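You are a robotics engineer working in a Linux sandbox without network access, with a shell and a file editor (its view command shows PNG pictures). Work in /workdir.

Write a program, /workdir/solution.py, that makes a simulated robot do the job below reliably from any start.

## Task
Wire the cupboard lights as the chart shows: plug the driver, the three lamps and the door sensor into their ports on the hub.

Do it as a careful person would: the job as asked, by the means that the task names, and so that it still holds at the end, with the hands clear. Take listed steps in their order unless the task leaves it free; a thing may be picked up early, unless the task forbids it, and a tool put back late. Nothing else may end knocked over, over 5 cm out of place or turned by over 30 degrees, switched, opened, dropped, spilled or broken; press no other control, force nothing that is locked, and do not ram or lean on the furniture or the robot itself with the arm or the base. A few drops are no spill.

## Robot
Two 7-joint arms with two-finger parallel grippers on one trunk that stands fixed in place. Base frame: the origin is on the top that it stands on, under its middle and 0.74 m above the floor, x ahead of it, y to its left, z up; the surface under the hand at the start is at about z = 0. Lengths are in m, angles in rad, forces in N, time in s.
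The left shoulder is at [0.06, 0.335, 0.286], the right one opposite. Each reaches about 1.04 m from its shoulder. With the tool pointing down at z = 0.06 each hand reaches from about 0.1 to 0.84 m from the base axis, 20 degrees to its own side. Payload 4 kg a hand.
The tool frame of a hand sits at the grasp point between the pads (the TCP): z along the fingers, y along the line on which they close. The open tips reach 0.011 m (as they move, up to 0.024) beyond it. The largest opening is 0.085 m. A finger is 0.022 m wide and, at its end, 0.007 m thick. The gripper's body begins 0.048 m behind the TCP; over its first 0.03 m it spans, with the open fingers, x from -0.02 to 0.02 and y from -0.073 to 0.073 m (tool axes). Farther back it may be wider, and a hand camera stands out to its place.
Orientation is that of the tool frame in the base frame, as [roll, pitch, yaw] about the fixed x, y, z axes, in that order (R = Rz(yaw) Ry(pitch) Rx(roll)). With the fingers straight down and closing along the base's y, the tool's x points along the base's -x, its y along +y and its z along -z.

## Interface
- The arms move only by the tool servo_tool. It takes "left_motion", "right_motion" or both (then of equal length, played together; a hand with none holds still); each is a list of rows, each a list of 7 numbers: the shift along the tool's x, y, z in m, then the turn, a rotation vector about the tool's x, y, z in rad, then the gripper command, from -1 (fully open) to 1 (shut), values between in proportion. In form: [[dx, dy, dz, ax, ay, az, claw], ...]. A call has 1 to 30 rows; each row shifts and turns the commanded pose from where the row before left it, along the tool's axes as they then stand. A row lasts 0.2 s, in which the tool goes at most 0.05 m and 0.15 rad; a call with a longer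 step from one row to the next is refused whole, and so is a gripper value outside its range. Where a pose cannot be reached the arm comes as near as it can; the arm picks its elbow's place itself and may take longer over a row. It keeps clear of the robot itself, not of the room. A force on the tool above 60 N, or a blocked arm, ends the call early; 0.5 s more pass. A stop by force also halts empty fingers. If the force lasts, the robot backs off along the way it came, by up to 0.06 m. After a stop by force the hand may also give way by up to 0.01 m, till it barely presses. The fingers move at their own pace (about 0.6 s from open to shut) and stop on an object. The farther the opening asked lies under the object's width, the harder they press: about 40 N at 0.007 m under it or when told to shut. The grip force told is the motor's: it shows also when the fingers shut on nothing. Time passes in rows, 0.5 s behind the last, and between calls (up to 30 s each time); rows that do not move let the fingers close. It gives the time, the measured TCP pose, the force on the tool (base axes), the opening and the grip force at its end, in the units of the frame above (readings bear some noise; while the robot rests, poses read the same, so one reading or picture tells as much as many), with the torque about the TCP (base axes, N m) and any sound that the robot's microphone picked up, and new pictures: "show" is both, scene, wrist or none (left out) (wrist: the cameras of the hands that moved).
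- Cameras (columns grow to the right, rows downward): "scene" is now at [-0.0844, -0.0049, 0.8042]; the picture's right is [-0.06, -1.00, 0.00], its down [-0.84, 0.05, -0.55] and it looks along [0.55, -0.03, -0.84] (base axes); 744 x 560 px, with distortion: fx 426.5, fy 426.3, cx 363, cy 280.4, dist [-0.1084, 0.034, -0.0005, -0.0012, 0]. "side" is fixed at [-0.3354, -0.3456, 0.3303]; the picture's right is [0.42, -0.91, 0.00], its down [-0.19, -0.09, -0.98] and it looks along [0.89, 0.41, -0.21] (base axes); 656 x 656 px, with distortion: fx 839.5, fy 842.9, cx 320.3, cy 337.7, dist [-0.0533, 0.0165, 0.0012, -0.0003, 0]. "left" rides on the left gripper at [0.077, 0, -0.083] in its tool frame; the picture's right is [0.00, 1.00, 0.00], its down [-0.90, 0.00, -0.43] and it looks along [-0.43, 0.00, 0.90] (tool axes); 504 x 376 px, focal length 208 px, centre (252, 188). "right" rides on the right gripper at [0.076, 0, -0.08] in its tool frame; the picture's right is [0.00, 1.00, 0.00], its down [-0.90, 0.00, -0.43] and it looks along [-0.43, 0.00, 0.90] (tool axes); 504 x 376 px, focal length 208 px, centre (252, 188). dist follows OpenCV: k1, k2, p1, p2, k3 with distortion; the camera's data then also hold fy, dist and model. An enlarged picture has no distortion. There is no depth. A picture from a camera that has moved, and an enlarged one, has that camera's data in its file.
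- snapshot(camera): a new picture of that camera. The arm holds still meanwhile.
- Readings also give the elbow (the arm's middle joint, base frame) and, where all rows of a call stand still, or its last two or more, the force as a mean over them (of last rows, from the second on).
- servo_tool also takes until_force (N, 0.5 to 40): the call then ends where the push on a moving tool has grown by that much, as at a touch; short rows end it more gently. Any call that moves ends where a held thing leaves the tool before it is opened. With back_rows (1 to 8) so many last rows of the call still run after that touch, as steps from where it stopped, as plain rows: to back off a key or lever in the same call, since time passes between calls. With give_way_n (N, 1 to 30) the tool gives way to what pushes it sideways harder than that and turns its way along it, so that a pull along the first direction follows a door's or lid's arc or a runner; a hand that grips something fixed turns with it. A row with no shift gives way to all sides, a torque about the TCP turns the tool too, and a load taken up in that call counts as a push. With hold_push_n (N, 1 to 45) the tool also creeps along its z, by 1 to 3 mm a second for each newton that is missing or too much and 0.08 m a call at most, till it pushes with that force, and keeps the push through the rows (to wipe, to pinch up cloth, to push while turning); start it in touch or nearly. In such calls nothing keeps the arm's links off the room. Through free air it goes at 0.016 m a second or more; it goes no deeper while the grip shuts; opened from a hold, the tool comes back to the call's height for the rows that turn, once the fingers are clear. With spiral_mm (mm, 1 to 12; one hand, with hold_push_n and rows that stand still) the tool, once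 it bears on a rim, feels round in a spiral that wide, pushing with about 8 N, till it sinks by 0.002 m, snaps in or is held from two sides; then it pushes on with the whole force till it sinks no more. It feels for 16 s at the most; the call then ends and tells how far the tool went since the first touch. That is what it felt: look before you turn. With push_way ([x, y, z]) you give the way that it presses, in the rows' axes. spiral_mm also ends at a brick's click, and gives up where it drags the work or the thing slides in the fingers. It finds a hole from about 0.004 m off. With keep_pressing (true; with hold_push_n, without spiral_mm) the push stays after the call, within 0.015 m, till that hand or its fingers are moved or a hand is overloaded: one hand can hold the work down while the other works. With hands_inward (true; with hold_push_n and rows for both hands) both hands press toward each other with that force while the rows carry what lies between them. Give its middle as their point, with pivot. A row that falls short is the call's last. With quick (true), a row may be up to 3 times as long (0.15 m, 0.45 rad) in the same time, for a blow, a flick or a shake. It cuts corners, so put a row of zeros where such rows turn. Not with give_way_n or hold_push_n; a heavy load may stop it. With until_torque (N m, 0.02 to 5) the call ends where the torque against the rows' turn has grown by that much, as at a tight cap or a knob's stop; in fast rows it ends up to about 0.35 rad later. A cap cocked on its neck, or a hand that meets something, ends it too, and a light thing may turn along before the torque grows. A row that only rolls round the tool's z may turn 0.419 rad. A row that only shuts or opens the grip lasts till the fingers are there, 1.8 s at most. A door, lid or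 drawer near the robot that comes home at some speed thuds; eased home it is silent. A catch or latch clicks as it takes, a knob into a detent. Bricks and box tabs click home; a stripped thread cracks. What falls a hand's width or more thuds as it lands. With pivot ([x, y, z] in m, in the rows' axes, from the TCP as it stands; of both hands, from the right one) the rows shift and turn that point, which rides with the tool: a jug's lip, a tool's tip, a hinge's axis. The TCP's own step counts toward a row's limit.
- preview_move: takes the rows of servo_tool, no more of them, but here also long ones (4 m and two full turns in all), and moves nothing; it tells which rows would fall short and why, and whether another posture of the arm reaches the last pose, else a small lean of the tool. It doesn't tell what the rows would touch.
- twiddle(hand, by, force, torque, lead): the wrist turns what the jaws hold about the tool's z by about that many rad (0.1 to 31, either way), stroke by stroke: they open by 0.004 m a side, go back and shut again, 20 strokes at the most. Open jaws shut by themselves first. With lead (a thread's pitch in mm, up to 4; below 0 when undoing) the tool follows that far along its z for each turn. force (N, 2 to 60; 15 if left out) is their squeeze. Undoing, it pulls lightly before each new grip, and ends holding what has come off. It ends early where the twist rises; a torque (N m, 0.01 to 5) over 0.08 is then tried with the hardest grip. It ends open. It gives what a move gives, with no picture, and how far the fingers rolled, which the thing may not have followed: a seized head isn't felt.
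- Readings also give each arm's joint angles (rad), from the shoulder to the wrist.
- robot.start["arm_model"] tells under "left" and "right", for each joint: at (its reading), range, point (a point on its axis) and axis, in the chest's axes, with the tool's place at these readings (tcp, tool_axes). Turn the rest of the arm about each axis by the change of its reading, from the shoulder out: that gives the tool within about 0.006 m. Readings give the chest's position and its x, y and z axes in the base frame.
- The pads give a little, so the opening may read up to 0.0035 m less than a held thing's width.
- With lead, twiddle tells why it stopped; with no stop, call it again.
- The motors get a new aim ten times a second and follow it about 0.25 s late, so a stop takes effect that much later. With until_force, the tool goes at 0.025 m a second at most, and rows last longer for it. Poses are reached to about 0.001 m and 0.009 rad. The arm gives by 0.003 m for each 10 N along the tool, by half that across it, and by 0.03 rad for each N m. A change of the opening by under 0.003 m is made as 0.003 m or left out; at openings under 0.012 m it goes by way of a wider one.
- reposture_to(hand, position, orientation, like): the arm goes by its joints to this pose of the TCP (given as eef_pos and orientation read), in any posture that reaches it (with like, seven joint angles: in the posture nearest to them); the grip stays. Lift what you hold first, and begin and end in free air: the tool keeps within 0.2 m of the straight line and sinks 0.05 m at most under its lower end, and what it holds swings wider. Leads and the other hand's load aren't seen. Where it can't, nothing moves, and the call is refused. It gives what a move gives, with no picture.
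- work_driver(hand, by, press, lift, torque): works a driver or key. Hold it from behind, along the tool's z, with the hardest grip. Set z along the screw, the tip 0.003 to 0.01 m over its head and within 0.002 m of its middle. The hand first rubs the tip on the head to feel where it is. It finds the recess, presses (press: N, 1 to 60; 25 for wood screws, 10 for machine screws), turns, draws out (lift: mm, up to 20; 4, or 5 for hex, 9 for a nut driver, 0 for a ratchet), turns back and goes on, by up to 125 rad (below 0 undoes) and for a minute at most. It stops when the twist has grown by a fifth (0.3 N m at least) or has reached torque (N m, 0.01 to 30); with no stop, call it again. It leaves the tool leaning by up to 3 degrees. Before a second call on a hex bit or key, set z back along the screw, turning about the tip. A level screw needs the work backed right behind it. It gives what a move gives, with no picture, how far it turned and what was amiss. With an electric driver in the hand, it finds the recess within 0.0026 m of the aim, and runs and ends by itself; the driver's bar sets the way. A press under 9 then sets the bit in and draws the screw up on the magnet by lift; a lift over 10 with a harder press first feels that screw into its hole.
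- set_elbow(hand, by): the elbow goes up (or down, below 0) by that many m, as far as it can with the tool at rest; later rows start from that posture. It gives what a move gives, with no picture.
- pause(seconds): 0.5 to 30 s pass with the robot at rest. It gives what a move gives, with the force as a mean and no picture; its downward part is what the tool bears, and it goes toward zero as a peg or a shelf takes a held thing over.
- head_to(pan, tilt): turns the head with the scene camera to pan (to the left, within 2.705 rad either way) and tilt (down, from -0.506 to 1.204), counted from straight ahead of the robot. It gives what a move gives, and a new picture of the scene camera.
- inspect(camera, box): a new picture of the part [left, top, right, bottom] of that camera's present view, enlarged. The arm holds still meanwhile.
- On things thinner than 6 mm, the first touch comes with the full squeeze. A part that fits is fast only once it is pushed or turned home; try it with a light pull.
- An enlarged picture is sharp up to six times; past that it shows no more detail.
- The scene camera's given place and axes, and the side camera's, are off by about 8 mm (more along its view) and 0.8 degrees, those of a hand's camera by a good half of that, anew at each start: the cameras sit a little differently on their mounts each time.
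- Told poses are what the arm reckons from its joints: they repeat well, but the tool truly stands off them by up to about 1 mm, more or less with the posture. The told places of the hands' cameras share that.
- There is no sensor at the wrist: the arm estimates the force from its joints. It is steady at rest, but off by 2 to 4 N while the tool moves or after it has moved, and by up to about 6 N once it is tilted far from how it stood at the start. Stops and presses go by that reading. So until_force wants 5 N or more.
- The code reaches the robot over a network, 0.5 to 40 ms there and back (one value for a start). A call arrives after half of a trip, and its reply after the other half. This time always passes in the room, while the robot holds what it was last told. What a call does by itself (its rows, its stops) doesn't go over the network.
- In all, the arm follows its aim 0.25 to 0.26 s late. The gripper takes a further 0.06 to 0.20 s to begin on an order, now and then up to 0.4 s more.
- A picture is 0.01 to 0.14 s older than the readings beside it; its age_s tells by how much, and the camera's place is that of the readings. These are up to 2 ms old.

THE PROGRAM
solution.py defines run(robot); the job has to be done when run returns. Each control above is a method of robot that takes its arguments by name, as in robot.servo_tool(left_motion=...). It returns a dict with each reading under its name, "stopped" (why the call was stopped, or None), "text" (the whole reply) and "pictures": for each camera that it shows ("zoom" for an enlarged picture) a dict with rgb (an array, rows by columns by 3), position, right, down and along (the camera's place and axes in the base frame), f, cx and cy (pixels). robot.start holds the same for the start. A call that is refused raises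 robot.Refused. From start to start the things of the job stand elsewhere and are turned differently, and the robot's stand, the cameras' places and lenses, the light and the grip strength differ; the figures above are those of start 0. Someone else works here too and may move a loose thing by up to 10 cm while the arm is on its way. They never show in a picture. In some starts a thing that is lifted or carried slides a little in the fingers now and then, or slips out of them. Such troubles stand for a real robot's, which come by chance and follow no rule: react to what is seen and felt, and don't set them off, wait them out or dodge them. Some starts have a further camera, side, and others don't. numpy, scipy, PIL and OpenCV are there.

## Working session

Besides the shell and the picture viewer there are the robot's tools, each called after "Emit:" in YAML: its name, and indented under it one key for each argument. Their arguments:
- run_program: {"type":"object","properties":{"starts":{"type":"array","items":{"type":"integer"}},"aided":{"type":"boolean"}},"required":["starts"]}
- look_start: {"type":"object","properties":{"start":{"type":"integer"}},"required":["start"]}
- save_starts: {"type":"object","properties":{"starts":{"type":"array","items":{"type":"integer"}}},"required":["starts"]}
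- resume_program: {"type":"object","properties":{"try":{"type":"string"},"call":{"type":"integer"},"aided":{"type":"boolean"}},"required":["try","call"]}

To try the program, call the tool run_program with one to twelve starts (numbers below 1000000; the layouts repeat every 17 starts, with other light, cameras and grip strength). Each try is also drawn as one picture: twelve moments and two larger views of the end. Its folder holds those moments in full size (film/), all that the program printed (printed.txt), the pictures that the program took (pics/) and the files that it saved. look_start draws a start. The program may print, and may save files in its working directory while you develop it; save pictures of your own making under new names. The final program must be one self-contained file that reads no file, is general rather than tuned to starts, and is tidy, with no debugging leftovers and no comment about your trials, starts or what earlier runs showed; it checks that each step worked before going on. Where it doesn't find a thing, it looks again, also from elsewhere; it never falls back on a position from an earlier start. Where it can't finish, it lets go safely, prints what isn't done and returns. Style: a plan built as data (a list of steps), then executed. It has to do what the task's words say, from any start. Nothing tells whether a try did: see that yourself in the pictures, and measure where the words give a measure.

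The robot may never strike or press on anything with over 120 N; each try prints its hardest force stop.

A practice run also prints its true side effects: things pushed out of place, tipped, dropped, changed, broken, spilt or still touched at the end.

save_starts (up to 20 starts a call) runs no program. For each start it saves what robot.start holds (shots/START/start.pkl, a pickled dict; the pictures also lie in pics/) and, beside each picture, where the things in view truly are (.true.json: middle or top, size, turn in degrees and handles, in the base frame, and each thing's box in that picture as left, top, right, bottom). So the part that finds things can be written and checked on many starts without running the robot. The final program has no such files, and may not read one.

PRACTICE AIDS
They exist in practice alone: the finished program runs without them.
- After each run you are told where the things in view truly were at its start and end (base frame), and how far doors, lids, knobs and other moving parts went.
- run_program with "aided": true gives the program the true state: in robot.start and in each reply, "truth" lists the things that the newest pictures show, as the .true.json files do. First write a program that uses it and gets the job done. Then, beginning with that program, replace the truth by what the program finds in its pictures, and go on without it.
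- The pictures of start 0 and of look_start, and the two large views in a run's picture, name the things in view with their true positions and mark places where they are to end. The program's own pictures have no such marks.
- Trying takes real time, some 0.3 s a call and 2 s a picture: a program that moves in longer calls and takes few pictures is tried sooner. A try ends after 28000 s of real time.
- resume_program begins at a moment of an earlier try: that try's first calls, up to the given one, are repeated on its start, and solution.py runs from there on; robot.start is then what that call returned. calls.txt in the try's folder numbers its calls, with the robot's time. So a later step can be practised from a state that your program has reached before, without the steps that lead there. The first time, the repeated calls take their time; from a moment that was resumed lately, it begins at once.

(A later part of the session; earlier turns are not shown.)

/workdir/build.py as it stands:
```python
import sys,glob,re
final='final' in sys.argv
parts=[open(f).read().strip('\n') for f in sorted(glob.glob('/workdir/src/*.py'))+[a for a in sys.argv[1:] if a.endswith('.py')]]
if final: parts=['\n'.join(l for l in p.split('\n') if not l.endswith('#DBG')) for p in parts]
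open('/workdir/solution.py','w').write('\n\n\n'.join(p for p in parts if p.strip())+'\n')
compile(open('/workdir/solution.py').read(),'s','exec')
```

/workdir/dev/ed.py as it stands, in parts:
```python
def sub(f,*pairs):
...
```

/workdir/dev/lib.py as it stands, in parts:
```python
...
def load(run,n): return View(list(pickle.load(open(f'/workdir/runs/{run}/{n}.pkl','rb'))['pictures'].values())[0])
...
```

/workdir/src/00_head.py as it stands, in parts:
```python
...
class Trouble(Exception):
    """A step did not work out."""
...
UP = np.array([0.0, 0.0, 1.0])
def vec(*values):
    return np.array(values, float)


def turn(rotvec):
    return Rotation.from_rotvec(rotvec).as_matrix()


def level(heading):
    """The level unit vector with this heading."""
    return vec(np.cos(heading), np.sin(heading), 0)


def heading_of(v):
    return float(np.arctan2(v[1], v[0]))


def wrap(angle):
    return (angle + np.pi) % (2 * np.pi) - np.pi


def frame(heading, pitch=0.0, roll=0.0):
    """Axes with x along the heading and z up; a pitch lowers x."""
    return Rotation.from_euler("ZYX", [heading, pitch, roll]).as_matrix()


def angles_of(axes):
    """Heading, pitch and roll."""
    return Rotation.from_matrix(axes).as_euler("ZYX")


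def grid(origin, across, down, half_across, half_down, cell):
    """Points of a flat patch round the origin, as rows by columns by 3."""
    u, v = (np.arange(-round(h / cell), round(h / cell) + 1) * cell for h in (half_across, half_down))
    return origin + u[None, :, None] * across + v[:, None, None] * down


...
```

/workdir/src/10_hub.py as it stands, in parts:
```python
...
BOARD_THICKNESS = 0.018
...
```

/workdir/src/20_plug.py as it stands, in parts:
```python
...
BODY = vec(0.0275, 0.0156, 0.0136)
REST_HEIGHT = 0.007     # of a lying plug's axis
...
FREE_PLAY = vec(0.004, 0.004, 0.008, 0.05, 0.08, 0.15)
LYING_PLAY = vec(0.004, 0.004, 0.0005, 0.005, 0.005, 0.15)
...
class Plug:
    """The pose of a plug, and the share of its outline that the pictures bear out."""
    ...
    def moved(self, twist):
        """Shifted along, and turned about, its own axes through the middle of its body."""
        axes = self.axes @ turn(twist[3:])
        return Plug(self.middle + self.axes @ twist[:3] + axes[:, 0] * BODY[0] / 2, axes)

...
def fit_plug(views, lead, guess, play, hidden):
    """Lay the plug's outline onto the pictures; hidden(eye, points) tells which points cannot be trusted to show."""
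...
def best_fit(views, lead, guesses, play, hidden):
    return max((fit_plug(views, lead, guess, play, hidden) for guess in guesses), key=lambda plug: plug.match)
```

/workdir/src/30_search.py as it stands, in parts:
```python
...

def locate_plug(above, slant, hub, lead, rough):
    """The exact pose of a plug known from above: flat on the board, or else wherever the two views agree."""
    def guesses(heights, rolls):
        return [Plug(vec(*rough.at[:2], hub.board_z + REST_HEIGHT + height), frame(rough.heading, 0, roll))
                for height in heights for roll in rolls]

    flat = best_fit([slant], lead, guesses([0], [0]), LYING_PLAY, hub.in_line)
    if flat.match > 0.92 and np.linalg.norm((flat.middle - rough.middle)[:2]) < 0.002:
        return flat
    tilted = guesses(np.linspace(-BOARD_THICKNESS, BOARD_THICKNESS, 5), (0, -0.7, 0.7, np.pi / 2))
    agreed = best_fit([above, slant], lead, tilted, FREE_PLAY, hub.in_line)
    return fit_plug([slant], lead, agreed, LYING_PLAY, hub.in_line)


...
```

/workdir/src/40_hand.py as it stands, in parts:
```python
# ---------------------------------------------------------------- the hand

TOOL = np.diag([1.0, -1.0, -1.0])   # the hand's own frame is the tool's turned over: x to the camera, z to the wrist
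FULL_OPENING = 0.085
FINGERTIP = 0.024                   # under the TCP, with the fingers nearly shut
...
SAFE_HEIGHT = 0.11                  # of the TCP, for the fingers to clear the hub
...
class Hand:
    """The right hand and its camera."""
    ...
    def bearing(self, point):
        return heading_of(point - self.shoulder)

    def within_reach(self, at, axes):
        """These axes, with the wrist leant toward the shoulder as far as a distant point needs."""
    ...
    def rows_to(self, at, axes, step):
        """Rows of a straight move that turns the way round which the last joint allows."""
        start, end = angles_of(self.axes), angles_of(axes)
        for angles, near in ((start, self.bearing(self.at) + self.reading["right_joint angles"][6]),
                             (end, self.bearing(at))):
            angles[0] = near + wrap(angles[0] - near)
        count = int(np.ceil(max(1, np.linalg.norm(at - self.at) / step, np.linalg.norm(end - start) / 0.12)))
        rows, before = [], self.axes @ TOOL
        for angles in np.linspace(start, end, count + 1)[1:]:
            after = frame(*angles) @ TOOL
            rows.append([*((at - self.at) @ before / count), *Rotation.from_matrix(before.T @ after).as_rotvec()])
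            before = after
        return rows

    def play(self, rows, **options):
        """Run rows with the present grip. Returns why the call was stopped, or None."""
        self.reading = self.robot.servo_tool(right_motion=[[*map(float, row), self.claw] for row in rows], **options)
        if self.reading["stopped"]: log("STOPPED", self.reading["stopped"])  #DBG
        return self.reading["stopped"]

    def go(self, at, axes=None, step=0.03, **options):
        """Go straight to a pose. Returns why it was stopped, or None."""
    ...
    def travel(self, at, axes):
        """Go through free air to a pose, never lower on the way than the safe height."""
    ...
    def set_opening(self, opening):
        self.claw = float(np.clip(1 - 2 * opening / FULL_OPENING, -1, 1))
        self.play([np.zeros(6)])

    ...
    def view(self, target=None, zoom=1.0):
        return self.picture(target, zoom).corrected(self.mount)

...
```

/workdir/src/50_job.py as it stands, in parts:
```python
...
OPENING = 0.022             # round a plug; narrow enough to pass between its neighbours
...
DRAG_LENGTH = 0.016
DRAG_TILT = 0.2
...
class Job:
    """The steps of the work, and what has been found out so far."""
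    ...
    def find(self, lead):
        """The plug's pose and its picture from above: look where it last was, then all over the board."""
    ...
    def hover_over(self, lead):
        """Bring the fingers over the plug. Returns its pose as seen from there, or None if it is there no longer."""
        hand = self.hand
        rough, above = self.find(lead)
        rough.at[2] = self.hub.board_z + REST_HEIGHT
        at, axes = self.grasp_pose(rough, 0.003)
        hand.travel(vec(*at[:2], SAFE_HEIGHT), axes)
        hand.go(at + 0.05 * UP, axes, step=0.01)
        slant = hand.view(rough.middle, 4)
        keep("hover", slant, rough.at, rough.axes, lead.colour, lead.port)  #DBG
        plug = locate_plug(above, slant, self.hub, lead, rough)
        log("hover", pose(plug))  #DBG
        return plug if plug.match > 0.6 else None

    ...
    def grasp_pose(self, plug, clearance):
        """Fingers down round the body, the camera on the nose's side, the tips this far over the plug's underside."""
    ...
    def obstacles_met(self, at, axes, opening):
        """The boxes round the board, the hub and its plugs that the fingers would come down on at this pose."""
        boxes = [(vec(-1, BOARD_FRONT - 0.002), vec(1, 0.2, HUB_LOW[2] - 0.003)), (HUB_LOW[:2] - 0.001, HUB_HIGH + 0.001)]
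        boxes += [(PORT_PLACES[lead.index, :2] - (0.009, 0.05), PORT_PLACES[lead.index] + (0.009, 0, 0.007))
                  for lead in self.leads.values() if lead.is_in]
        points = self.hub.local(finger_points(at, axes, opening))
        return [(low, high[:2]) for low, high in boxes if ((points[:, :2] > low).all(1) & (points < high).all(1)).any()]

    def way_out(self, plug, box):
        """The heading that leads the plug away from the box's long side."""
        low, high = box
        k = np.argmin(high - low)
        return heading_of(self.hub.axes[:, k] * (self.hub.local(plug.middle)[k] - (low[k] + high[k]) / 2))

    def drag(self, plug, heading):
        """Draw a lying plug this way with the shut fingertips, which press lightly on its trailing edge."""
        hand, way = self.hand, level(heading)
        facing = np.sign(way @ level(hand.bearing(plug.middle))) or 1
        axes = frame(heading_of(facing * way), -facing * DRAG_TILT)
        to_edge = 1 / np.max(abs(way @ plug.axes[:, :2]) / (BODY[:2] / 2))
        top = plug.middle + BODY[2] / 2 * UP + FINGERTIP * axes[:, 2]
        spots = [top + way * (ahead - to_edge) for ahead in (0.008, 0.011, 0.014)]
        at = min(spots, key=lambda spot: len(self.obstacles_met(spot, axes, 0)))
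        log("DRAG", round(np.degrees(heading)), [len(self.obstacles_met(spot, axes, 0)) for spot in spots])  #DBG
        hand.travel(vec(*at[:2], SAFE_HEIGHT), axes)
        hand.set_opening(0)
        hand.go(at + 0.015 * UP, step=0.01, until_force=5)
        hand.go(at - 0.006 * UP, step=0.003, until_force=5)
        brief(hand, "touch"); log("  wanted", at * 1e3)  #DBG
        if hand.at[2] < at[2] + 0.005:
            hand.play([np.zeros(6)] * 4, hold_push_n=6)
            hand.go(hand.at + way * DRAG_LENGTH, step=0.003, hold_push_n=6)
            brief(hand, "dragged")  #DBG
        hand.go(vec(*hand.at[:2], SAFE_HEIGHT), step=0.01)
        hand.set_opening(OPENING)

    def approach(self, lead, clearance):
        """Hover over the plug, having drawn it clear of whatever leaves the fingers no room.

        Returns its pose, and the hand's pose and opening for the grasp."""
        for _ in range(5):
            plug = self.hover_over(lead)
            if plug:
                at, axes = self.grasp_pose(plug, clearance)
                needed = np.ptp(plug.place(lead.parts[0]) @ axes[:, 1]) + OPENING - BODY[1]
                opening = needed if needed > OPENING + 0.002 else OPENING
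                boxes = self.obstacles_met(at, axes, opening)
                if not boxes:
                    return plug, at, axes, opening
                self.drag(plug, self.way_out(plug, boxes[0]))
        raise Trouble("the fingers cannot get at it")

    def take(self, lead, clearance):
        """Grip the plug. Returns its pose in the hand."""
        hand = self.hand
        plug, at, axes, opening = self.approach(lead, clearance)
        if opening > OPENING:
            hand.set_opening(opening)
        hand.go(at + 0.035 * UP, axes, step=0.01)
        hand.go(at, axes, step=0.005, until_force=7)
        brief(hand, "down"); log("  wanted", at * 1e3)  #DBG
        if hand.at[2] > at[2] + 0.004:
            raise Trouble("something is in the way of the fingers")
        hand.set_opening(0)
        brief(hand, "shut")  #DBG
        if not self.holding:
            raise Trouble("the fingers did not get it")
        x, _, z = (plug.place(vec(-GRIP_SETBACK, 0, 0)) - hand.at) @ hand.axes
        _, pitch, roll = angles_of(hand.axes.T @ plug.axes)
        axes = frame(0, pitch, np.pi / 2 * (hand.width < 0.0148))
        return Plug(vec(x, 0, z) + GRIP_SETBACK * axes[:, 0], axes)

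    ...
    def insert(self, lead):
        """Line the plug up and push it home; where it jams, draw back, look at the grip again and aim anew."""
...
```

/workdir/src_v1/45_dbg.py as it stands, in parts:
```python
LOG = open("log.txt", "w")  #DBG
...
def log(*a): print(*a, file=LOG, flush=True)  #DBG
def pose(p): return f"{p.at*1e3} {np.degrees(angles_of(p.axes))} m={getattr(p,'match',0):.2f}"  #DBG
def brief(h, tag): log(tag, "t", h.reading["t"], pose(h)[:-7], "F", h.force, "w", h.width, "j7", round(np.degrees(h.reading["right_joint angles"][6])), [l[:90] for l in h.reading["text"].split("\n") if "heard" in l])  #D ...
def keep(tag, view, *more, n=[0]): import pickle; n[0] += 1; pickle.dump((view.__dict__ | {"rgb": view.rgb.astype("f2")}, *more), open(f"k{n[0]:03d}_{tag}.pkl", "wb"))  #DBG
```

```bash
cd /workdir && grep -E "RESULT|dragged|hover|DRAG|60 N" runs/014_start0/log.txt | cut -c1-110
```

```text
hover [196.2 -86.6  25.2] [-1.1 -1.2  0. ] m=1.00
DRAG 90 [0, 0, 0]
hover [196.1 -86.8  25.2] [-1.1 -0.8 -0. ] m=0.99
RESULT black 90 [-0.1 -0.2  0.1] -0.041271764979236486
DRAG -90 [0, 0, 0]
dragged t 70.7 [182.3 -95.4  57.7] [89.9 11.   0. ] F [0.8 3.6 4.2] w 0.0 j7 -48 []
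hover [196.1 -98.4  25.3] [-4.4 -1.2 -0.2] m=0.98
RESULT black -90 [  0.1 -10.8   0.1] -3.3398146820496706
DRAG 180 [0, 0, 0]
dragged t 90.5 [176.7 -97.8  57.4] [ 0.1 11.5 -0.2] F [ 2.  -0.8  4. ] w 0.0 j7 -112 []
hover [188.3 -97.2  25.3] [-4.8 -1.1 -0. ] m=0.99
RESULT black 180 [-7.8  1.2 -0. ] -0.3248701774408558
hover [265.7 -59.6  25.1] [-91.7   0.1  -0.2] m=1.00
DRAG -90 [0, 0, 0]
dragged t 129.8 [266.2 -49.5  57.5] [90.1 11.5 -0. ] F [0.3 3.  3.2] w 0.0 j7 -25 []
hover [265.2 -70.9  25.1] [-92.    0.   -0.3] m=1.00
RESULT red -90 [ -0.4 -11.3  -0.1] -0.2416582564040049
DRAG 0 [0, 0, 0]
dragged t 154.7 [276.5 -57.   57.6] [  0.4 -11.4   0.1] F [-2.4 -0.7  2.8] w 0.0 j7 -115 []
hover [272.9 -69.9  24.9] [-88.2   0.   -0.2] m=1.00
RESULT red 0 [ 6.8  1.  -0.2] 3.7232868373597334
DRAG 180 [0, 0, 0]
dragged t 181.1 [262.4 -56.   57.4] [ 0.  11.   0.2] F [4.6 0.7 3.2] w 0.0 j7 -76 []
hover [261.8 -69.5  25.1] [-92.    0.1  -0.1] m=1.00
RESULT red 180 [-10.2   0.5   0.2] -3.7179210474205395
DRAG 45 [0, 0, 0]
dragged t 209.2 [266.6 -51.2  57.6] [ 44.9 -11.3  -0.1] F [-2.9 -4.3  4.4] w 0.0 j7 -80 []
hover [265.4 -66.2  25.2] [-92.2   0.1  -0.1] m=1.00
RESULT red 45 [3.7 3.3 0.2] -0.2365149496779471
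hover [ 589.2 -101.6   25.6] [-89.   -0.1  -0.1] m=1.00
DRAG 0 [0, 0, 0]
dragged t 250.5 [599.3 -87.3  57.4] [  0.1 -11.5  -0.1] F [-4.5  0.5  5.6] w 0.0 j7 -58 []
hover [ 602.3 -101.2   25.4] [-84.2   0.   -0. ] m=1.00
RESULT yellow 0 [11.9  0.4 -0.1] 4.86429166251707
DRAG 180 [0, 0, 0]
dragged t 276.9 [592.6 -86.9  57. ] [-0.  11.   0.1] F [4.6 0.  4.8] w 0.0 j7 -39 []
hover [ 589.9 -100.4   25.4] [-87.4  -0.1  -0.1] m=1.00
RESULT yellow 180 [-11.6   0.8   0. ] -3.215429040901496
DRAG 90 [0, 0, 0]
dragged t 306.1 [590.8 -82.   57.5] [ 90.1 -11.7   0.1] F [ 0.3 -5.   4.5] w 0.0 j7 37 []
hover [591.9 -87.4  25.4] [-86.8  -0.1  -0.1] m=1.00
RESULT yellow 90 [ 1.9 13.  -0. ] 0.54145798335194
hover [779.5 -98.9  24.5] [169.9   0.   -0.2] m=1.00
DRAG 90 [0, 0, 0]
dragged t 342.0 [794.8 -90.1  56.6] [146.9   3.8  -7.1] F [ 0.2 -3.   5. ] w 0.0 j7 127 []
hover [781.1 -94.3  24.4] [168.2   0.   -1.2] m=1.00
RESULT green 90 [ 1.5  4.2 -0.1] -1.734503837255131
DRAG -90 [0, 0, 0]
dragged t 366.3 [ 796.9 -105.8   56.5] [ 87.3   5.3 -16.6] F [-0.9  4.8  4.4] w 0.0 j7 50 []
hover [ 781.8 -104.8   24.5] [169.3   0.   -0.2] m=1.00
RESULT green -90 [  0.8 -10.3   0.1] 1.0553940754681417
DRAG -90 [0, 0, 0]
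dragged t 388.0 [ 796.5 -116.9   56.7] [ 87.6   5.7 -15.8] F [0.3 3.4 5.9] w 0.0 j7 52 []
hover [ 782.4 -116.6   25. ] [172.2  -0.   -0. ] m=0.99
RESULT green -90 [  0.7 -11.1   0.5] 2.977170739068263
DRAG -90 [0, 0, 0]
dragged t 410.1 [ 799.3 -127.6   56.7] [ 87.7   5.9 -15.7] F [-0.4  3.3  5.7] w 0.0 j7 54 []
hover [ 786.1 -150.1    8.5] [-172.8   -1.7   -0.6] m=0.94
RESULT green -90 [  3.7 -29.9 -16.9] 15.007791069506139
DRAG -90 [0, 0, 0]
dragged t 436.3 [ 801.5 -156.8   39. ] [ 87.7   7.4 -14. ] F [0.3 4.  4.2] w 0.0 j7 58 []
hover [ 788.4 -162.4    8. ] [-171.2   -1.2   -0.6] m=0.98
RESULT green -90 [  2.3 -12.   -0.4] 1.6076205447963772
```

```bash
cd /workdir && grep -A4 "DRAG 90" runs/014_start0/log.txt | cut -c1-210; grep -n "" runs/014_start0/calls.txt | sed -n '/ 33[0-9]\.[0-9]/p;/ 34[0-2]\.[0-9]/p' | cut -c1-220 | head -20
```

```text
DRAG 90 [0, 0, 0]
touch t 48.5 [183.7 -89.8  62. ] [ 90.3 -10.9   0.2] F [-1.2 -2.   0.2] w 0.0 j7 -61 []
  wanted [182.5 -90.9  55.2]
candidate [180.6 -86.8  24.9]
identified [196.4 -86.4  26. ] [-1.  -1.8  0.4] m=0.99
--
DRAG 90 [0, 0, 0]
STOPPED stopped in row 7 (right hand): the force on the tool changed by as much as was asked; the commanded pose now lies on the row's line, as far along as the tool got
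touch t 303.0 [589.2 -96.9  57. ] [ 90.2 -11.8   0.3] F [ 0.7 -1.   0.9] w 0.0 j7 38 []
  wanted [589.3 -97.2  55.8]
dragged t 306.1 [590.8 -82.   57.5] [ 90.1 -11.7   0.1] F [ 0.3 -5.   4.5] w 0.0 j7 37 []
--
DRAG 90 [0, 0, 0]
STOPPED stopped in row 7 (right hand): the force on the tool changed by as much as was asked; the commanded pose now lies on the row's line, as far along as the tool got
touch t 339.0 [ 792.9 -105.8   56.7] [147.    3.7  -7. ] F [ 0.4 -0.3  2.1] w 0.0 j7 124 []
  wanted [ 793.1 -106.    54.8]
dragged t 342.0 [794.8 -90.1  56.6] [146.9   3.8  -7.1] F [ 0.2 -3.   5. ] w 0.0 j7 127 []
207:207 330.3 s servo_tool
208:208 331.3 s servo_tool
209:209 331.4 s inspect
210:210 332.2 s servo_tool
211:211 333.7 s servo_tool
212:212 334.9 s servo_tool
213:213 337.0 s servo_tool
214:214 339.0 s servo_tool
215:215 340.3 s servo_tool
216:216 342.0 s servo_tool
```

```bash
cd /workdir && cat > dev/x_turn.py <<'E'
def run(robot):
    h = Hand.__new__(Hand); h.robot = robot; h.reading = robot.start; h.claw = 1 - 2 * OPENING / FULL_OPENING
    import pickle
    st = pickle.load(open("/workdir/shots/0/start.pkl", "rb"))
    arm = st["arm_model"]["right"]
    shoulder, elbow, wrist = np.array(arm["point"])[[1, 3, 5]]
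    h.shoulder = vec(*st["chest position"]) + shoulder
    h.span = np.linalg.norm(elbow - shoulder) + np.linalg.norm(wrist - elbow) - 0.014
    h.length = np.linalg.norm(wrist - arm["tcp"])
    print(pose(h), h.reading["right_joint angles"])
    at = vec(0.7931, -0.106, 0.11); ax = h.within_reach(at, frame(np.pi / 2, -0.2))
    rows = h.rows_to(at, ax, 0.03); print(len(rows), np.degrees(angles_of(ax)))
    print(robot.preview_move(right_motion=[[*map(float, r), h.claw] for r in rows])["text"][:900])
    h.play(rows); print(h.reading["stopped"], h.reading["text"][:1200]); print(pose(h))
E
python build.py dev/x_turn.py
```

```text
(no output)
```

Emit:
resume_program:
  try: "014_start0"
  call: 210
  aided: true

```text
start 0: the program ran to its end; ended at 334 s after 2 calls; force stops 0; side effects: none; picture: runs/015_start0/film.png
truly, at the start (base frame, m): driver lead middle [0.139, -0.021, 0.02]; driver plug middle [0.187, -0.087, 0.025], turned -91.0 degrees; left lamp lead middle [0.362, 0.03, 0.02]; left lamp plug middle [0.266, -0.051, 0.025], turned 178.0 degrees; middle lamp lead middle [0.635, 0.041, 0.02]; middle lamp plug middle [0.589, -0.093, 0.025], turned -179.0 degrees; right lamp lead middle [0.799, -0.021, 0.02]; right lamp plug middle [0.704, -0.075, 0.025], turned 173.0 degrees; sensor lead middle [0.927, -0.041, 0.02]; sensor plug middle [0.786, -0.1, 0.025], turned 80.0 degrees; wiring chart middle [0.556, 0.244, 0.133], turned 3.0 degrees
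truly, at the end (base frame, m): driver lead middle [0.136, -0.024, 0.02]; driver plug middle [0.179, -0.097, 0.025], turned -95.0 degrees; left lamp lead middle [0.361, 0.028, 0.02]; left lamp plug middle [0.266, -0.057, 0.025], turned 178.0 degrees; middle lamp lead middle [0.636, 0.048, 0.02]; middle lamp plug middle [0.591, -0.078, 0.025], turned -177.0 degrees; right lamp lead middle [0.799, -0.021, 0.02]; right lamp plug middle [0.704, -0.075, 0.025], turned 173.0 degrees; sensor lead middle [0.927, -0.041, 0.02]; sensor plug middle [0.786, -0.1, 0.025], turned 80.0 degrees; wiring chart middle [0.556, 0.244, 0.133], turned 3.0 degrees
[ 791.9 -102.6  109.6] [169.5  11.   -5.5] m=0.00 [0.138, 1.281, -0.939, 0.489, 0.935, 1.349, 2.435]
12 [ 92.  -14.   -8.9]
right hand would fall short: row 4, 6 (row 4: joint 4 at its end (1 is at the shoulder); short by 0.002 m and 0.052 rad; another posture of the arm reaches the last pose)
None t: 333.5
left_eef_pos: [0.3993, 0.2595, 0.4589]
left_orientation: [3.142, 0.0, -3.142]
left_wrist_force: [-1.0, 0.9, 0.3]
left_moment: [-0.05, -0.09, -0.05]
left_width: 0.0851
left_grip_force: 0.1
left_joint angles: [-0.106, 0.108, -0.36, 1.265, 0.04, 1.775, 2.897]
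left_elbow: [0.1018, 0.34, 0.7039]
right_eef_pos: [0.7909, -0.1051, 0.1097]
right_orientation: [3.019, 0.065, 2.56]
right_wrist_force: [2.1, -0.9, -2.3]
right_moment: [0.31, 0.19, -0.11]
right_width: 0.022
right_grip_force: 0.1
right_joint angles: [0.278, 1.396, -0.922, 0.04, 0.89, 1.587, 2.253]
right_elbow: [0.4601, -0.2241, 0.3641]
right hand out of reach, approached as far as the arm can: row 4 (row 4: joint 4 at its end (1 is at the shoulder); short by 0.002 m and 0.052 rad)
right joints allow a turn about the tool's z of: [5.236, -0.698]
chest position: [0.0, -0.0, 0.2858]
chest axes: [[1.0, 0.0, 0.0], [0.0, 1.0, 0.0], [0.0, 0.0, 1.0]]
head pan, tilt: [-0.065, 0.993]
[ 790.9 -105.1  109.7] [146.7   3.7  -7. ] m=0.00
```

```bash
cd /workdir && python - <<'E'
import sys; sys.path.insert(0,'dev')
from ed import sub
sub('00_head.py',
("def grid(", '''def lean_and_heading(axes):
    """The level rotation vector that tips the axes' z from upright, and their heading without it."""
    hinge = np.cross(UP, axes[:, 2])
    lean = hinge * np.arctan2(np.linalg.norm(hinge), axes[2, 2]) / (np.linalg.norm(hinge) + 1e-12)
    return lean, heading_of(turn(-lean) @ axes[:, 0])


def grid('''))
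sub('40_hand.py',
(("        start, end = angles_of(self.axes)", "            rows.append("), '''        (lean, heading), (new_lean, new_heading) = lean_and_heading(self.axes), lean_and_heading(axes)
        heading = nearest_to(self.bearing(self.at) + self.reading["right_joint angles"][6], heading)
        new_heading = nearest_to(self.bearing(at), new_heading)
        angle = np.linalg.norm(new_lean - lean) + abs(new_heading - heading)
        count = int(np.ceil(max(1, np.linalg.norm(at - self.at) / step, angle / 0.135)))
        rows, before = [], self.axes @ TOOL
        for share in np.arange(1, count + 1) / count:
            after = turn(lean + share * (new_lean - lean)) @ frame(heading + share * (new_heading - heading)) @ TOOL
'''))
sub('00_head.py',
("def frame(", '''def nearest_to(other, angle):
    """The angle, give or take full turns, that is nearest to the other."""
    return other + wrap(angle - other)


def frame('''))
sub('30_search.py',
(("def locate_plug(", "# ------"), '''def locate_plug(above, slant, hub, lead, guess):
    """The exact pose of a plug: flat on the board as guessed from above, or else wherever the two views agree."""
    flat = fit_plug([slant], lead, guess, LYING_PLAY, hub.in_line)
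    if flat.match > 0.92 and np.linalg.norm(flat.middle - guess.middle) < 0.002:
        return flat
    guesses = [guess.moved(vec(0, 0, height, roll, 0, 0))
               for height in np.linspace(-BOARD_THICKNESS, BOARD_THICKNESS, 5) for roll in (0, -0.7, 0.7, np.pi / 2)]
    agreed = best_fit([above, slant], lead, guesses, FREE_PLAY, hub.in_line)
    return fit_plug([slant], lead, agreed, LYING_PLAY, hub.in_line)


'''))
sub('50_job.py',
(("        rough, above = self.find(lead)", "        log(\"hover\""), '''        seen, above = self.find(lead)
        guess = Plug(vec(*seen.at[:2], self.hub.board_z + REST_HEIGHT), frame(seen.heading))
        at, axes = self.grasp_pose(guess, 0.003)
        hand.travel(vec(*at[:2], SAFE_HEIGHT), axes)
        hand.go(at + 0.05 * UP, axes, step=0.01)
        slant = hand.view(guess.middle, 4)
        keep("hover", slant, guess.at, guess.axes, lead.colour, lead.port)  #DBG
        plug = locate_plug(above, slant, self.hub, lead, guess)
'''),
(("    def drag(self", "        hand.travel(vec(*at[:2], SAFE_HEIGHT), axes)\n        hand.set_opening(0)"), '''    def drag_stroke(self, plug, heading, inset):
        """The start, the end and the axes of a stroke with the shut fingertips, tilted, on the plug's trailing edge."""
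        way = level(heading)
        facing = 1 if abs(wrap(heading - self.hand.bearing(plug.middle))) < np.pi / 2 else -1
        axes = self.hand.within_reach(plug.middle + 0.075 * UP, frame(heading_of(facing * way), -facing * DRAG_TILT))
        to_edge = 1 / np.max(abs(way @ plug.axes[:, :2]) / (BODY[:2] / 2))
        start = plug.middle + way * (inset - to_edge) + BODY[2] / 2 * UP + FINGERTIP * axes[:, 2]
        return start, start + way * DRAG_LENGTH, axes

    def drag(self, plug, headings):
        """Draw a lying plug along, in the first of these ways that leaves the fingertips room."""
        def crowding(stroke):
            start, end, axes = stroke
            return len(self.obstacles_met(start, axes, 0)) + 2 * len(self.obstacles_met(end, axes, 0))

        hand = self.hand
        strokes = [self.drag_stroke(plug, heading, inset) for heading in headings for inset in (0.008, 0.011, 0.014)]
        at, end, axes = min(strokes, key=crowding)
        log("DRAG", round(np.degrees(heading_of(end - at))), [crowding(s) for s in strokes])  #DBG
'''),
("hand.go(hand.at + way * DRAG_LENGTH, step=0.003, hold_push_n=6)","hand.go(hand.at + end - at, step=0.003, hold_push_n=6)"),
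("self.drag(plug, self.way_out(plug, boxes[0]))","self.drag(plug, self.way_out(plug, boxes[0]) + vec(0, 0.8, -0.8, 1.5, -1.5))"),
('''            raise Trouble("something is in the way of the fingers")''','''            self.drag(plug, plug.heading + vec(np.pi, 0))
            raise Trouble("something was in the way of the fingers")'''),
)
E
cat > dev/inject.py <<'E'
# practice only: drop each plug once on its way, to rehearse the recovery
_rng = np.random.default_rng(int(abs(hash(LOG.name + __import__("os").getcwd())) % 10000))
_bring, _connect, _hover = Job.bring, Job.connect, Job.hover_over
_NAMES = dict(zip(["black", "red", "yellow", "blue", "green"], ["driver", "left lamp", "middle lamp", "right lamp", "sensor"]))
def connect(self, port):
    lead = self.leads.get(port)
    self.doom = _rng.choice([2, 3, 3, 3, 4]) if lead and lead.tries < DROPS else 99
    _connect(self, port)
def bring(self, at, axes):
    self.doom -= 1
    if self.doom == 0:
        h = self.hand
        rows = h.rows_to(at, h.within_reach(at, axes), 0.01)
        rows = rows[:max(1, int(len(rows) * _rng.uniform(0.2, 1)))][:30]
        h.play(rows, until_force=12); brief(h, "INJECT"); h.set_opening(0.024); h.set_opening(0)
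        raise Trouble("injected drop")
    _bring(self, at, axes)
def hover_over(self, lead):
    try:
        return _hover(self, lead)
    finally:
        if lead.tries > 1:
            log("TRUTH", [(t["centre"], (t["yaw"] + 270) % 360 - 180, t.get("tilt"), t["foot_top_z"]) for t in self.hand.robot.snapshot(camera="right").get("truth", []) if t["name"] == _NAMES[lead.colour] + " plug"])
Job.bring, Job.connect, Job.hover_over = bring, connect, hover_over
DROPS = 1
print = log
E
python build.py dev/inject.py
```

```text
(no output)
```

Emit:
run_program:
  starts: [1,2,3,4]
  aided: true

```text
start 1: the program crashed; ended at 30 s after 20 calls; force stops 0; side effects: none; picture: runs/016_start1/film.png
truly, at the start (base frame, m): driver lead middle [0.148, -0.034, 0.02]; driver plug middle [0.208, -0.101, 0.025], turned -86.0 degrees; left lamp lead middle [0.355, 0.021, 0.02]; left lamp plug middle [0.251, -0.073, 0.025], turned 177.0 degrees; middle lamp lead middle [0.649, 0.059, 0.02]; middle lamp plug middle [0.621, -0.076, 0.025], turned 176.0 degrees; right lamp lead middle [0.77, -0.018, 0.02]; right lamp plug middle [0.658, -0.057, 0.025], turned 179.0 degrees; sensor lead middle [0.925, -0.036, 0.02]; sensor plug middle [0.778, -0.084, 0.025], turned 86.0 degrees; wiring chart middle [0.47, 0.27, 0.133], turned -9.0 degrees
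truly, at the end (base frame, m): driver lead middle [0.148, -0.034, 0.02]; driver plug middle [0.208, -0.101, 0.025], turned -86.0 degrees; left lamp lead middle [0.355, 0.021, 0.02]; left lamp plug middle [0.251, -0.073, 0.025], turned 177.0 degrees; middle lamp lead middle [0.649, 0.059, 0.02]; middle lamp plug middle [0.621, -0.076, 0.025], turned 176.0 degrees; right lamp lead middle [0.77, -0.018, 0.02]; right lamp plug middle [0.658, -0.057, 0.025], turned 179.0 degrees; sensor lead middle [0.925, -0.036, 0.02]; sensor plug middle [0.778, -0.084, 0.025], turned 86.0 degrees; wiring chart middle [0.47, 0.27, 0.133], turned -9.0 degrees
Traceback (most recent call last):
  File "solution.py", line 1192, in run
    if not carry_out(job, step) and step.vital:
           ~~~~~~~~~^^^^^^^^^^^
  File "solution.py", line 1180, in carry_out
    getattr(job, step.action)(*step.arguments)
    ~~~~~~~~~~~~~~~~~~~~~~~~~^^^^^^^^^^^^^^^^^
  File "solution.py", line 817, in survey_hub
    log("hub", [len(m) for _, m in sightings], hub.origin * 1e3, round(np.degrees(hub.heading), 2), hand.mount * 1e3, round(miss, 2))  #DBG
    ~~~^^^^^^^^^^^^^^^^^^^^^^^^^^^^^^^^^^^^^^^^^^^^^^^^^^^^^^^^^^^^^^^^^^^^^^^^^^^^^^^^^^^^^^^^^^^^^^^^^^^^^^^^^^^^^^^^^^^^^^^^^^^^^^
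  File "solution.py", line 724, in log
    def log(*a): print(*a, file=LOG, flush=True)  #DBG
                 ~~~~~^^^^^^^^^^^^^^^^^^^^^^^^^^
TypeError: log() got an unexpected keyword argument 'file'

start 2: the program crashed; ended at 31 s after 20 calls; force stops 0; side effects: none; picture: runs/016_start2/film.png
truly, at the start (base frame, m): driver lead middle [0.131, -0.007, 0.02]; driver plug middle [0.166, -0.06, 0.025], turned -82.0 degrees; left lamp lead middle [0.352, 0.025, 0.02]; left lamp plug middle [0.258, -0.063, 0.025], turned -171.0 degrees; middle lamp lead middle [0.645, 0.067, 0.02]; middle lamp plug middle [0.621, -0.061, 0.025], turned -175.0 degrees; right lamp lead middle [0.791, -0.02, 0.02]; right lamp plug middle [0.691, -0.063, 0.025], turned 175.0 degrees; sensor lead middle [0.903, -0.052, 0.02]; sensor plug middle [0.728, -0.119, 0.025], turned 86.0 degrees; wiring chart middle [0.489, 0.292, 0.133], turned -6.0 degrees
truly, at the end (base frame, m): driver lead middle [0.131, -0.007, 0.02]; driver plug middle [0.166, -0.06, 0.025], turned -82.0 degrees; left lamp lead middle [0.352, 0.025, 0.02]; left lamp plug middle [0.258, -0.063, 0.025], turned -171.0 degrees; middle lamp lead middle [0.645, 0.067, 0.02]; middle lamp plug middle [0.621, -0.061, 0.025], turned -175.0 degrees; right lamp lead middle [0.791, -0.02, 0.02]; right lamp plug middle [0.691, -0.063, 0.025], turned 175.0 degrees; sensor lead middle [0.903, -0.052, 0.02]; sensor plug middle [0.728, -0.119, 0.025], turned 86.0 degrees; wiring chart middle [0.489, 0.292, 0.133], turned -6.0 degrees
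Traceback (most recent call last):
  File "solution.py", line 1192, in run
    if not carry_out(job, step) and step.vital:
           ~~~~~~~~~^^^^^^^^^^^
  File "solution.py", line 1180, in carry_out
    getattr(job, step.action)(*step.arguments)
    ~~~~~~~~~~~~~~~~~~~~~~~~~^^^^^^^^^^^^^^^^^
  File "solution.py", line 817, in survey_hub
    log("hub", [len(m) for _, m in sightings], hub.origin * 1e3, round(np.degrees(hub.heading), 2), hand.mount * 1e3, round(miss, 2))  #DBG
    ~~~^^^^^^^^^^^^^^^^^^^^^^^^^^^^^^^^^^^^^^^^^^^^^^^^^^^^^^^^^^^^^^^^^^^^^^^^^^^^^^^^^^^^^^^^^^^^^^^^^^^^^^^^^^^^^^^^^^^^^^^^^^^^^^
  File "solution.py", line 724, in log
    def log(*a): print(*a, file=LOG, flush=True)  #DBG
                 ~~~~~^^^^^^^^^^^^^^^^^^^^^^^^^^
TypeError: log() got an unexpected keyword argument 'file'

start 3: the program crashed; ended at 30 s after 20 calls; force stops 0; side effects: none; picture: runs/016_start3/film.png
truly, at the start (base frame, m): driver lead middle [0.138, -0.017, 0.02]; driver plug middle [0.188, -0.072, 0.025], turned -83.0 degrees; left lamp lead middle [0.348, 0.027, 0.02]; left lamp plug middle [0.24, -0.052, 0.025], turned 177.0 degrees; middle lamp lead middle [0.643, 0.05, 0.02]; middle lamp plug middle [0.616, -0.083, 0.025], turned -172.0 degrees; right lamp lead middle [0.783, -0.022, 0.02]; right lamp plug middle [0.668, -0.068, 0.025], turned 171.0 degrees; sensor lead middle [0.906, -0.046, 0.02]; sensor plug middle [0.741, -0.117, 0.025], turned 78.0 degrees; wiring chart middle [0.547, 0.283, 0.133], turned -2.0 degrees
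truly, at the end (base frame, m): driver lead middle [0.138, -0.017, 0.02]; driver plug middle [0.188, -0.072, 0.025], turned -83.0 degrees; left lamp lead middle [0.348, 0.027, 0.02]; left lamp plug middle [0.24, -0.052, 0.025], turned 177.0 degrees; middle lamp lead middle [0.643, 0.05, 0.02]; middle lamp plug middle [0.616, -0.083, 0.025], turned -172.0 degrees; right lamp lead middle [0.783, -0.022, 0.02]; right lamp plug middle [0.668, -0.068, 0.025], turned 171.0 degrees; sensor lead middle [0.906, -0.046, 0.02]; sensor plug middle [0.741, -0.117, 0.025], turned 78.0 degrees; wiring chart middle [0.547, 0.283, 0.133], turned -2.0 degrees
Traceback (most recent call last):
  File "solution.py", line 1192, in run
    if not carry_out(job, step) and step.vital:
           ~~~~~~~~~^^^^^^^^^^^
  File "solution.py", line 1180, in carry_out
    getattr(job, step.action)(*step.arguments)
    ~~~~~~~~~~~~~~~~~~~~~~~~~^^^^^^^^^^^^^^^^^
  File "solution.py", line 817, in survey_hub
    log("hub", [len(m) for _, m in sightings], hub.origin * 1e3, round(np.degrees(hub.heading), 2), hand.mount * 1e3, round(miss, 2))  #DBG
    ~~~^^^^^^^^^^^^^^^^^^^^^^^^^^^^^^^^^^^^^^^^^^^^^^^^^^^^^^^^^^^^^^^^^^^^^^^^^^^^^^^^^^^^^^^^^^^^^^^^^^^^^^^^^^^^^^^^^^^^^^^^^^^^^^
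  File "solution.py", line 724, in log
    def log(*a): print(*a, file=LOG, flush=True)  #DBG
                 ~~~~~^^^^^^^^^^^^^^^^^^^^^^^^^^
TypeError: log() got an unexpected keyword argument 'file'

start 4: the program crashed; ended at 30 s after 20 calls; force stops 0; side effects: none; picture: runs/016_start4/film.png
truly, at the start (base frame, m): driver lead middle [0.139, -0.016, 0.02]; driver plug middle [0.19, -0.072, 0.025], turned -86.0 degrees; left lamp lead middle [0.358, 0.026, 0.02]; left lamp plug middle [0.256, -0.062, 0.025], turned 178.0 degrees; middle lamp lead middle [0.645, 0.059, 0.02]; middle lamp plug middle [0.614, -0.071, 0.025], turned 180.0 degrees; right lamp lead middle [0.789, -0.024, 0.02]; right lamp plug middle [0.688, -0.076, 0.025], turned 178.0 degrees; sensor lead middle [0.91, -0.038, 0.02]; sensor plug middle [0.748, -0.083, 0.025], turned 77.0 degrees; wiring chart middle [0.453, 0.268, 0.133], turned 4.0 degrees
truly, at the end (base frame, m): driver lead middle [0.139, -0.016, 0.02]; driver plug middle [0.19, -0.072, 0.025], turned -86.0 degrees; left lamp lead middle [0.358, 0.026, 0.02]; left lamp plug middle [0.256, -0.062, 0.025], turned 178.0 degrees; middle lamp lead middle [0.645, 0.059, 0.02]; middle lamp plug middle [0.614, -0.071, 0.025], turned 180.0 degrees; right lamp lead middle [0.789, -0.024, 0.02]; right lamp plug middle [0.688, -0.076, 0.025], turned 178.0 degrees; sensor lead middle [0.91, -0.038, 0.02]; sensor plug middle [0.748, -0.083, 0.025], turned 77.0 degrees; wiring chart middle [0.453, 0.268, 0.133], turned 4.0 degrees
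Traceback (most recent call last):
  File "solution.py", line 1192, in run
    if not carry_out(job, step) and step.vital:
           ~~~~~~~~~^^^^^^^^^^^
  File "solution.py", line 1180, in carry_out
    getattr(job, step.action)(*step.arguments)
    ~~~~~~~~~~~~~~~~~~~~~~~~~^^^^^^^^^^^^^^^^^
  File "solution.py", line 817, in survey_hub
    log("hub", [len(m) for _, m in sightings], hub.origin * 1e3, round(np.degrees(hub.heading), 2), hand.mount * 1e3, round(miss, 2))  #DBG
    ~~~^^^^^^^^^^^^^^^^^^^^^^^^^^^^^^^^^^^^^^^^^^^^^^^^^^^^^^^^^^^^^^^^^^^^^^^^^^^^^^^^^^^^^^^^^^^^^^^^^^^^^^^^^^^^^^^^^^^^^^^^^^^^^^
  File "solution.py", line 724, in log
    def log(*a): print(*a, file=LOG, flush=True)  #DBG
                 ~~~~~^^^^^^^^^^^^^^^^^^^^^^^^^^
TypeError: log() got an unexpected keyword argument 'file'
```

```bash
cd /workdir && sed -i '/^print = log/d' dev/inject.py && python build.py dev/inject.py && cat > dev/rec.py <<'E'
import sys,glob
for d in sorted(glob.glob(f'/workdir/runs/{sys.argv[1]}*')):
    print('##',d.split('/')[-1])
    for l in open(d+'/log.txt'):
        l=l.rstrip()
        if l.startswith('TROUBLE') and 'injected' in l: continue
        if l.startswith('=====') and not l.endswith(' 1'): print('  ',l[10:],end=' | ')
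        elif l.startswith('TRUTH'): print(l[8:].replace('0.','.').split(', [')[0],end=' ')
        elif l.startswith('DRAG'): print(l[:l.index('[')],end='')
        elif l.startswith('TROUBLE'): print('!!',l[18:60],end=' ')
        elif l.startswith('STOPPED') and 'asked' not in l: print('STOP',l[30:90],end=' ')
        elif l.startswith('=====') : print()
    print()
E
```

```text
(no output)
```

Emit:
run_program:
  starts: [1,2,3,4]
  aided: true

```text
start 1: the program ran to its end; ended at 729 s after 577 calls; force stops 0; side effects: none; picture: runs/017_start1/film.png
truly, at the start (base frame, m): driver lead middle [0.148, -0.034, 0.02]; driver plug middle [0.208, -0.101, 0.025], turned -86.0 degrees; left lamp lead middle [0.355, 0.021, 0.02]; left lamp plug middle [0.251, -0.073, 0.025], turned 177.0 degrees; middle lamp lead middle [0.649, 0.059, 0.02]; middle lamp plug middle [0.621, -0.076, 0.025], turned 176.0 degrees; right lamp lead middle [0.77, -0.018, 0.02]; right lamp plug middle [0.658, -0.057, 0.025], turned 179.0 degrees; sensor lead middle [0.925, -0.036, 0.02]; sensor plug middle [0.778, -0.084, 0.025], turned 86.0 degrees; wiring chart middle [0.47, 0.27, 0.133], turned -9.0 degrees
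truly, at the end (base frame, m): driver lead middle [0.257, -0.073, 0.021]; driver plug middle [0.336, -0.087, 0.036], turned 6.0 degrees; left lamp lead middle [0.343, -0.043, 0.024]; left lamp plug middle [0.373, -0.085, 0.036], turned 0.0 degrees; middle lamp lead middle [0.536, -0.048, 0.023]; middle lamp plug middle [0.449, -0.084, 0.037], turned 0.0 degrees; right lamp lead middle [0.621, -0.068, 0.021]; right lamp plug middle [0.487, -0.084, 0.037], turned 0.0 degrees; sensor lead middle [0.755, -0.113, 0.023]; sensor plug middle [0.525, -0.082, 0.037], turned 0.0 degrees; wiring chart middle [0.47, 0.27, 0.133], turned -9.0 degrees
The chart shows: the black plug (port IN), the red plug (port 1), the yellow plug (port 3), the blue plug (port 4), the green plug (port S)
wire port IN: injected drop
wire port 1: injected drop
wire port 1: the fingers cannot get at it
wire port 3: injected drop
wire port 4: injected drop
wire port S: injected drop
check port IN: it is not to be found
check port IN: it is not to be found
check port IN: it is not to be found
Not done: the black plug (port IN)

start 2: the program ran to its end; ended at 630 s after 475 calls; force stops 0; side effects: none; picture: runs/017_start2/film.png
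truly, at the start (base frame, m): driver lead middle [0.131, -0.007, 0.02]; driver plug middle [0.166, -0.06, 0.025], turned -82.0 degrees; left lamp lead middle [0.352, 0.025, 0.02]; left lamp plug middle [0.258, -0.063, 0.025], turned -171.0 degrees; middle lamp lead middle [0.645, 0.067, 0.02]; middle lamp plug middle [0.621, -0.061, 0.025], turned -175.0 degrees; right lamp lead middle [0.791, -0.02, 0.02]; right lamp plug middle [0.691, -0.063, 0.025], turned 175.0 degrees; sensor lead middle [0.903, -0.052, 0.02]; sensor plug middle [0.728, -0.119, 0.025], turned 86.0 degrees; wiring chart middle [0.489, 0.292, 0.133], turned -6.0 degrees
truly, at the end (base frame, m): driver lead middle [0.253, -0.074, 0.022]; driver plug middle [0.335, -0.085, 0.036], turned -2.0 degrees; left lamp lead middle [0.343, -0.041, 0.026]; left lamp plug middle [0.373, -0.084, 0.037], turned 0.0 degrees; middle lamp lead middle [0.534, -0.048, 0.023]; middle lamp plug middle [0.449, -0.084, 0.037], turned 0.0 degrees; right lamp lead middle [0.618, -0.069, 0.022]; right lamp plug middle [0.487, -0.084, 0.037], turned 0.0 degrees; sensor lead middle [0.756, -0.112, 0.024]; sensor plug middle [0.525, -0.082, 0.037], turned 0.0 degrees; wiring chart middle [0.489, 0.292, 0.133], turned -6.0 degrees
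The chart shows: the black plug (port IN), the red plug (port 1), the yellow plug (port 3), the blue plug (port 4), the green plug (port S)
wire port IN: injected drop
wire port 1: injected drop
wire port 1: the fingers cannot get at it
wire port 3: injected drop
wire port 4: injected drop
wire port 4: the fingers did not get it
wire port 4: the fingers did not get it
wire port 4: the fingers did not get it
wire port 4: the fingers did not get it
wire port S: injected drop
All five plugs are in their ports.

start 3: the program ran to its end; ended at 1314 s after 1007 calls; force stops 0; side effects: none; picture: runs/017_start3/film.png
truly, at the start (base frame, m): driver lead middle [0.138, -0.017, 0.02]; driver plug middle [0.188, -0.072, 0.025], turned -83.0 degrees; left lamp lead middle [0.348, 0.027, 0.02]; left lamp plug middle [0.24, -0.052, 0.025], turned 177.0 degrees; middle lamp lead middle [0.643, 0.05, 0.02]; middle lamp plug middle [0.616, -0.083, 0.025], turned -172.0 degrees; right lamp lead middle [0.783, -0.022, 0.02]; right lamp plug middle [0.668, -0.068, 0.025], turned 171.0 degrees; sensor lead middle [0.906, -0.046, 0.02]; sensor plug middle [0.741, -0.117, 0.025], turned 78.0 degrees; wiring chart middle [0.547, 0.283, 0.133], turned -2.0 degrees
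truly, at the end (base frame, m): driver lead middle [0.251, -0.073, 0.021]; driver plug middle [0.334, -0.085, 0.036], turned -4.0 degrees; left lamp lead middle [0.319, -0.042, 0.021]; left lamp plug middle [0.32, -0.143, 0.01], turned -68.0 degrees; middle lamp lead middle [0.534, -0.048, 0.023]; middle lamp plug middle [0.449, -0.084, 0.037], turned 0.0 degrees; right lamp lead middle [0.618, -0.067, 0.022]; right lamp plug middle [0.487, -0.084, 0.037], turned 0.0 degrees; sensor lead middle [0.757, -0.111, 0.024]; sensor plug middle [0.525, -0.082, 0.037], turned 0.0 degrees; wiring chart middle [0.547, 0.283, 0.133], turned -2.0 degrees
The chart shows: the black plug (port IN), the red plug (port 1), the yellow plug (port 3), the blue plug (port 4), the green plug (port S)
wire port IN: injected drop
wire port 1: injected drop
wire port 1: the fingers cannot get at it
wire port 1: the fingers cannot get at it
wire port 1: the fingers cannot get at it
wire port 1: the fingers cannot get at it
wire port 1: the fingers cannot get at it
wire port 1: the fingers cannot get at it
wire port 3: injected drop
wire port 4: injected drop
wire port S: injected drop
check port 1: the fingers cannot get at it
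check port 1: the fingers cannot get at it
check port 1: the fingers cannot get at it
Not done: the red plug (port 1)

start 4: the program ran to its end; ended at 436 s after 329 calls; force stops 0; side effects: none; picture: runs/017_start4/film.png
truly, at the start (base frame, m): driver lead middle [0.139, -0.016, 0.02]; driver plug middle [0.19, -0.072, 0.025], turned -86.0 degrees; left lamp lead middle [0.358, 0.026, 0.02]; left lamp plug middle [0.256, -0.062, 0.025], turned 178.0 degrees; middle lamp lead middle [0.645, 0.059, 0.02]; middle lamp plug middle [0.614, -0.071, 0.025], turned 180.0 degrees; right lamp lead middle [0.789, -0.024, 0.02]; right lamp plug middle [0.688, -0.076, 0.025], turned 178.0 degrees; sensor lead middle [0.91, -0.038, 0.02]; sensor plug middle [0.748, -0.083, 0.025], turned 77.0 degrees; wiring chart middle [0.453, 0.268, 0.133], turned 4.0 degrees
truly, at the end (base frame, m): driver lead middle [0.255, -0.073, 0.022]; driver plug middle [0.335, -0.084, 0.037], turned 0.0 degrees; left lamp lead middle [0.342, -0.043, 0.026]; left lamp plug middle [0.373, -0.084, 0.037], turned -1.0 degrees; middle lamp lead middle [0.534, -0.048, 0.023]; middle lamp plug middle [0.449, -0.084, 0.037], turned -1.0 degrees; right lamp lead middle [0.619, -0.066, 0.022]; right lamp plug middle [0.487, -0.084, 0.037], turned 0.0 degrees; sensor lead middle [0.755, -0.113, 0.023]; sensor plug middle [0.525, -0.082, 0.037], turned 0.0 degrees; wiring chart middle [0.453, 0.268, 0.133], turned 4.0 degrees
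The chart shows: the black plug (port IN), the red plug (port 1), the yellow plug (port 3), the blue plug (port 4), the green plug (port S)
wire port IN: injected drop
wire port 1: injected drop
wire port 3: injected drop
wire port 4: injected drop
wire port S: injected drop
All five plugs are in their ports.
```

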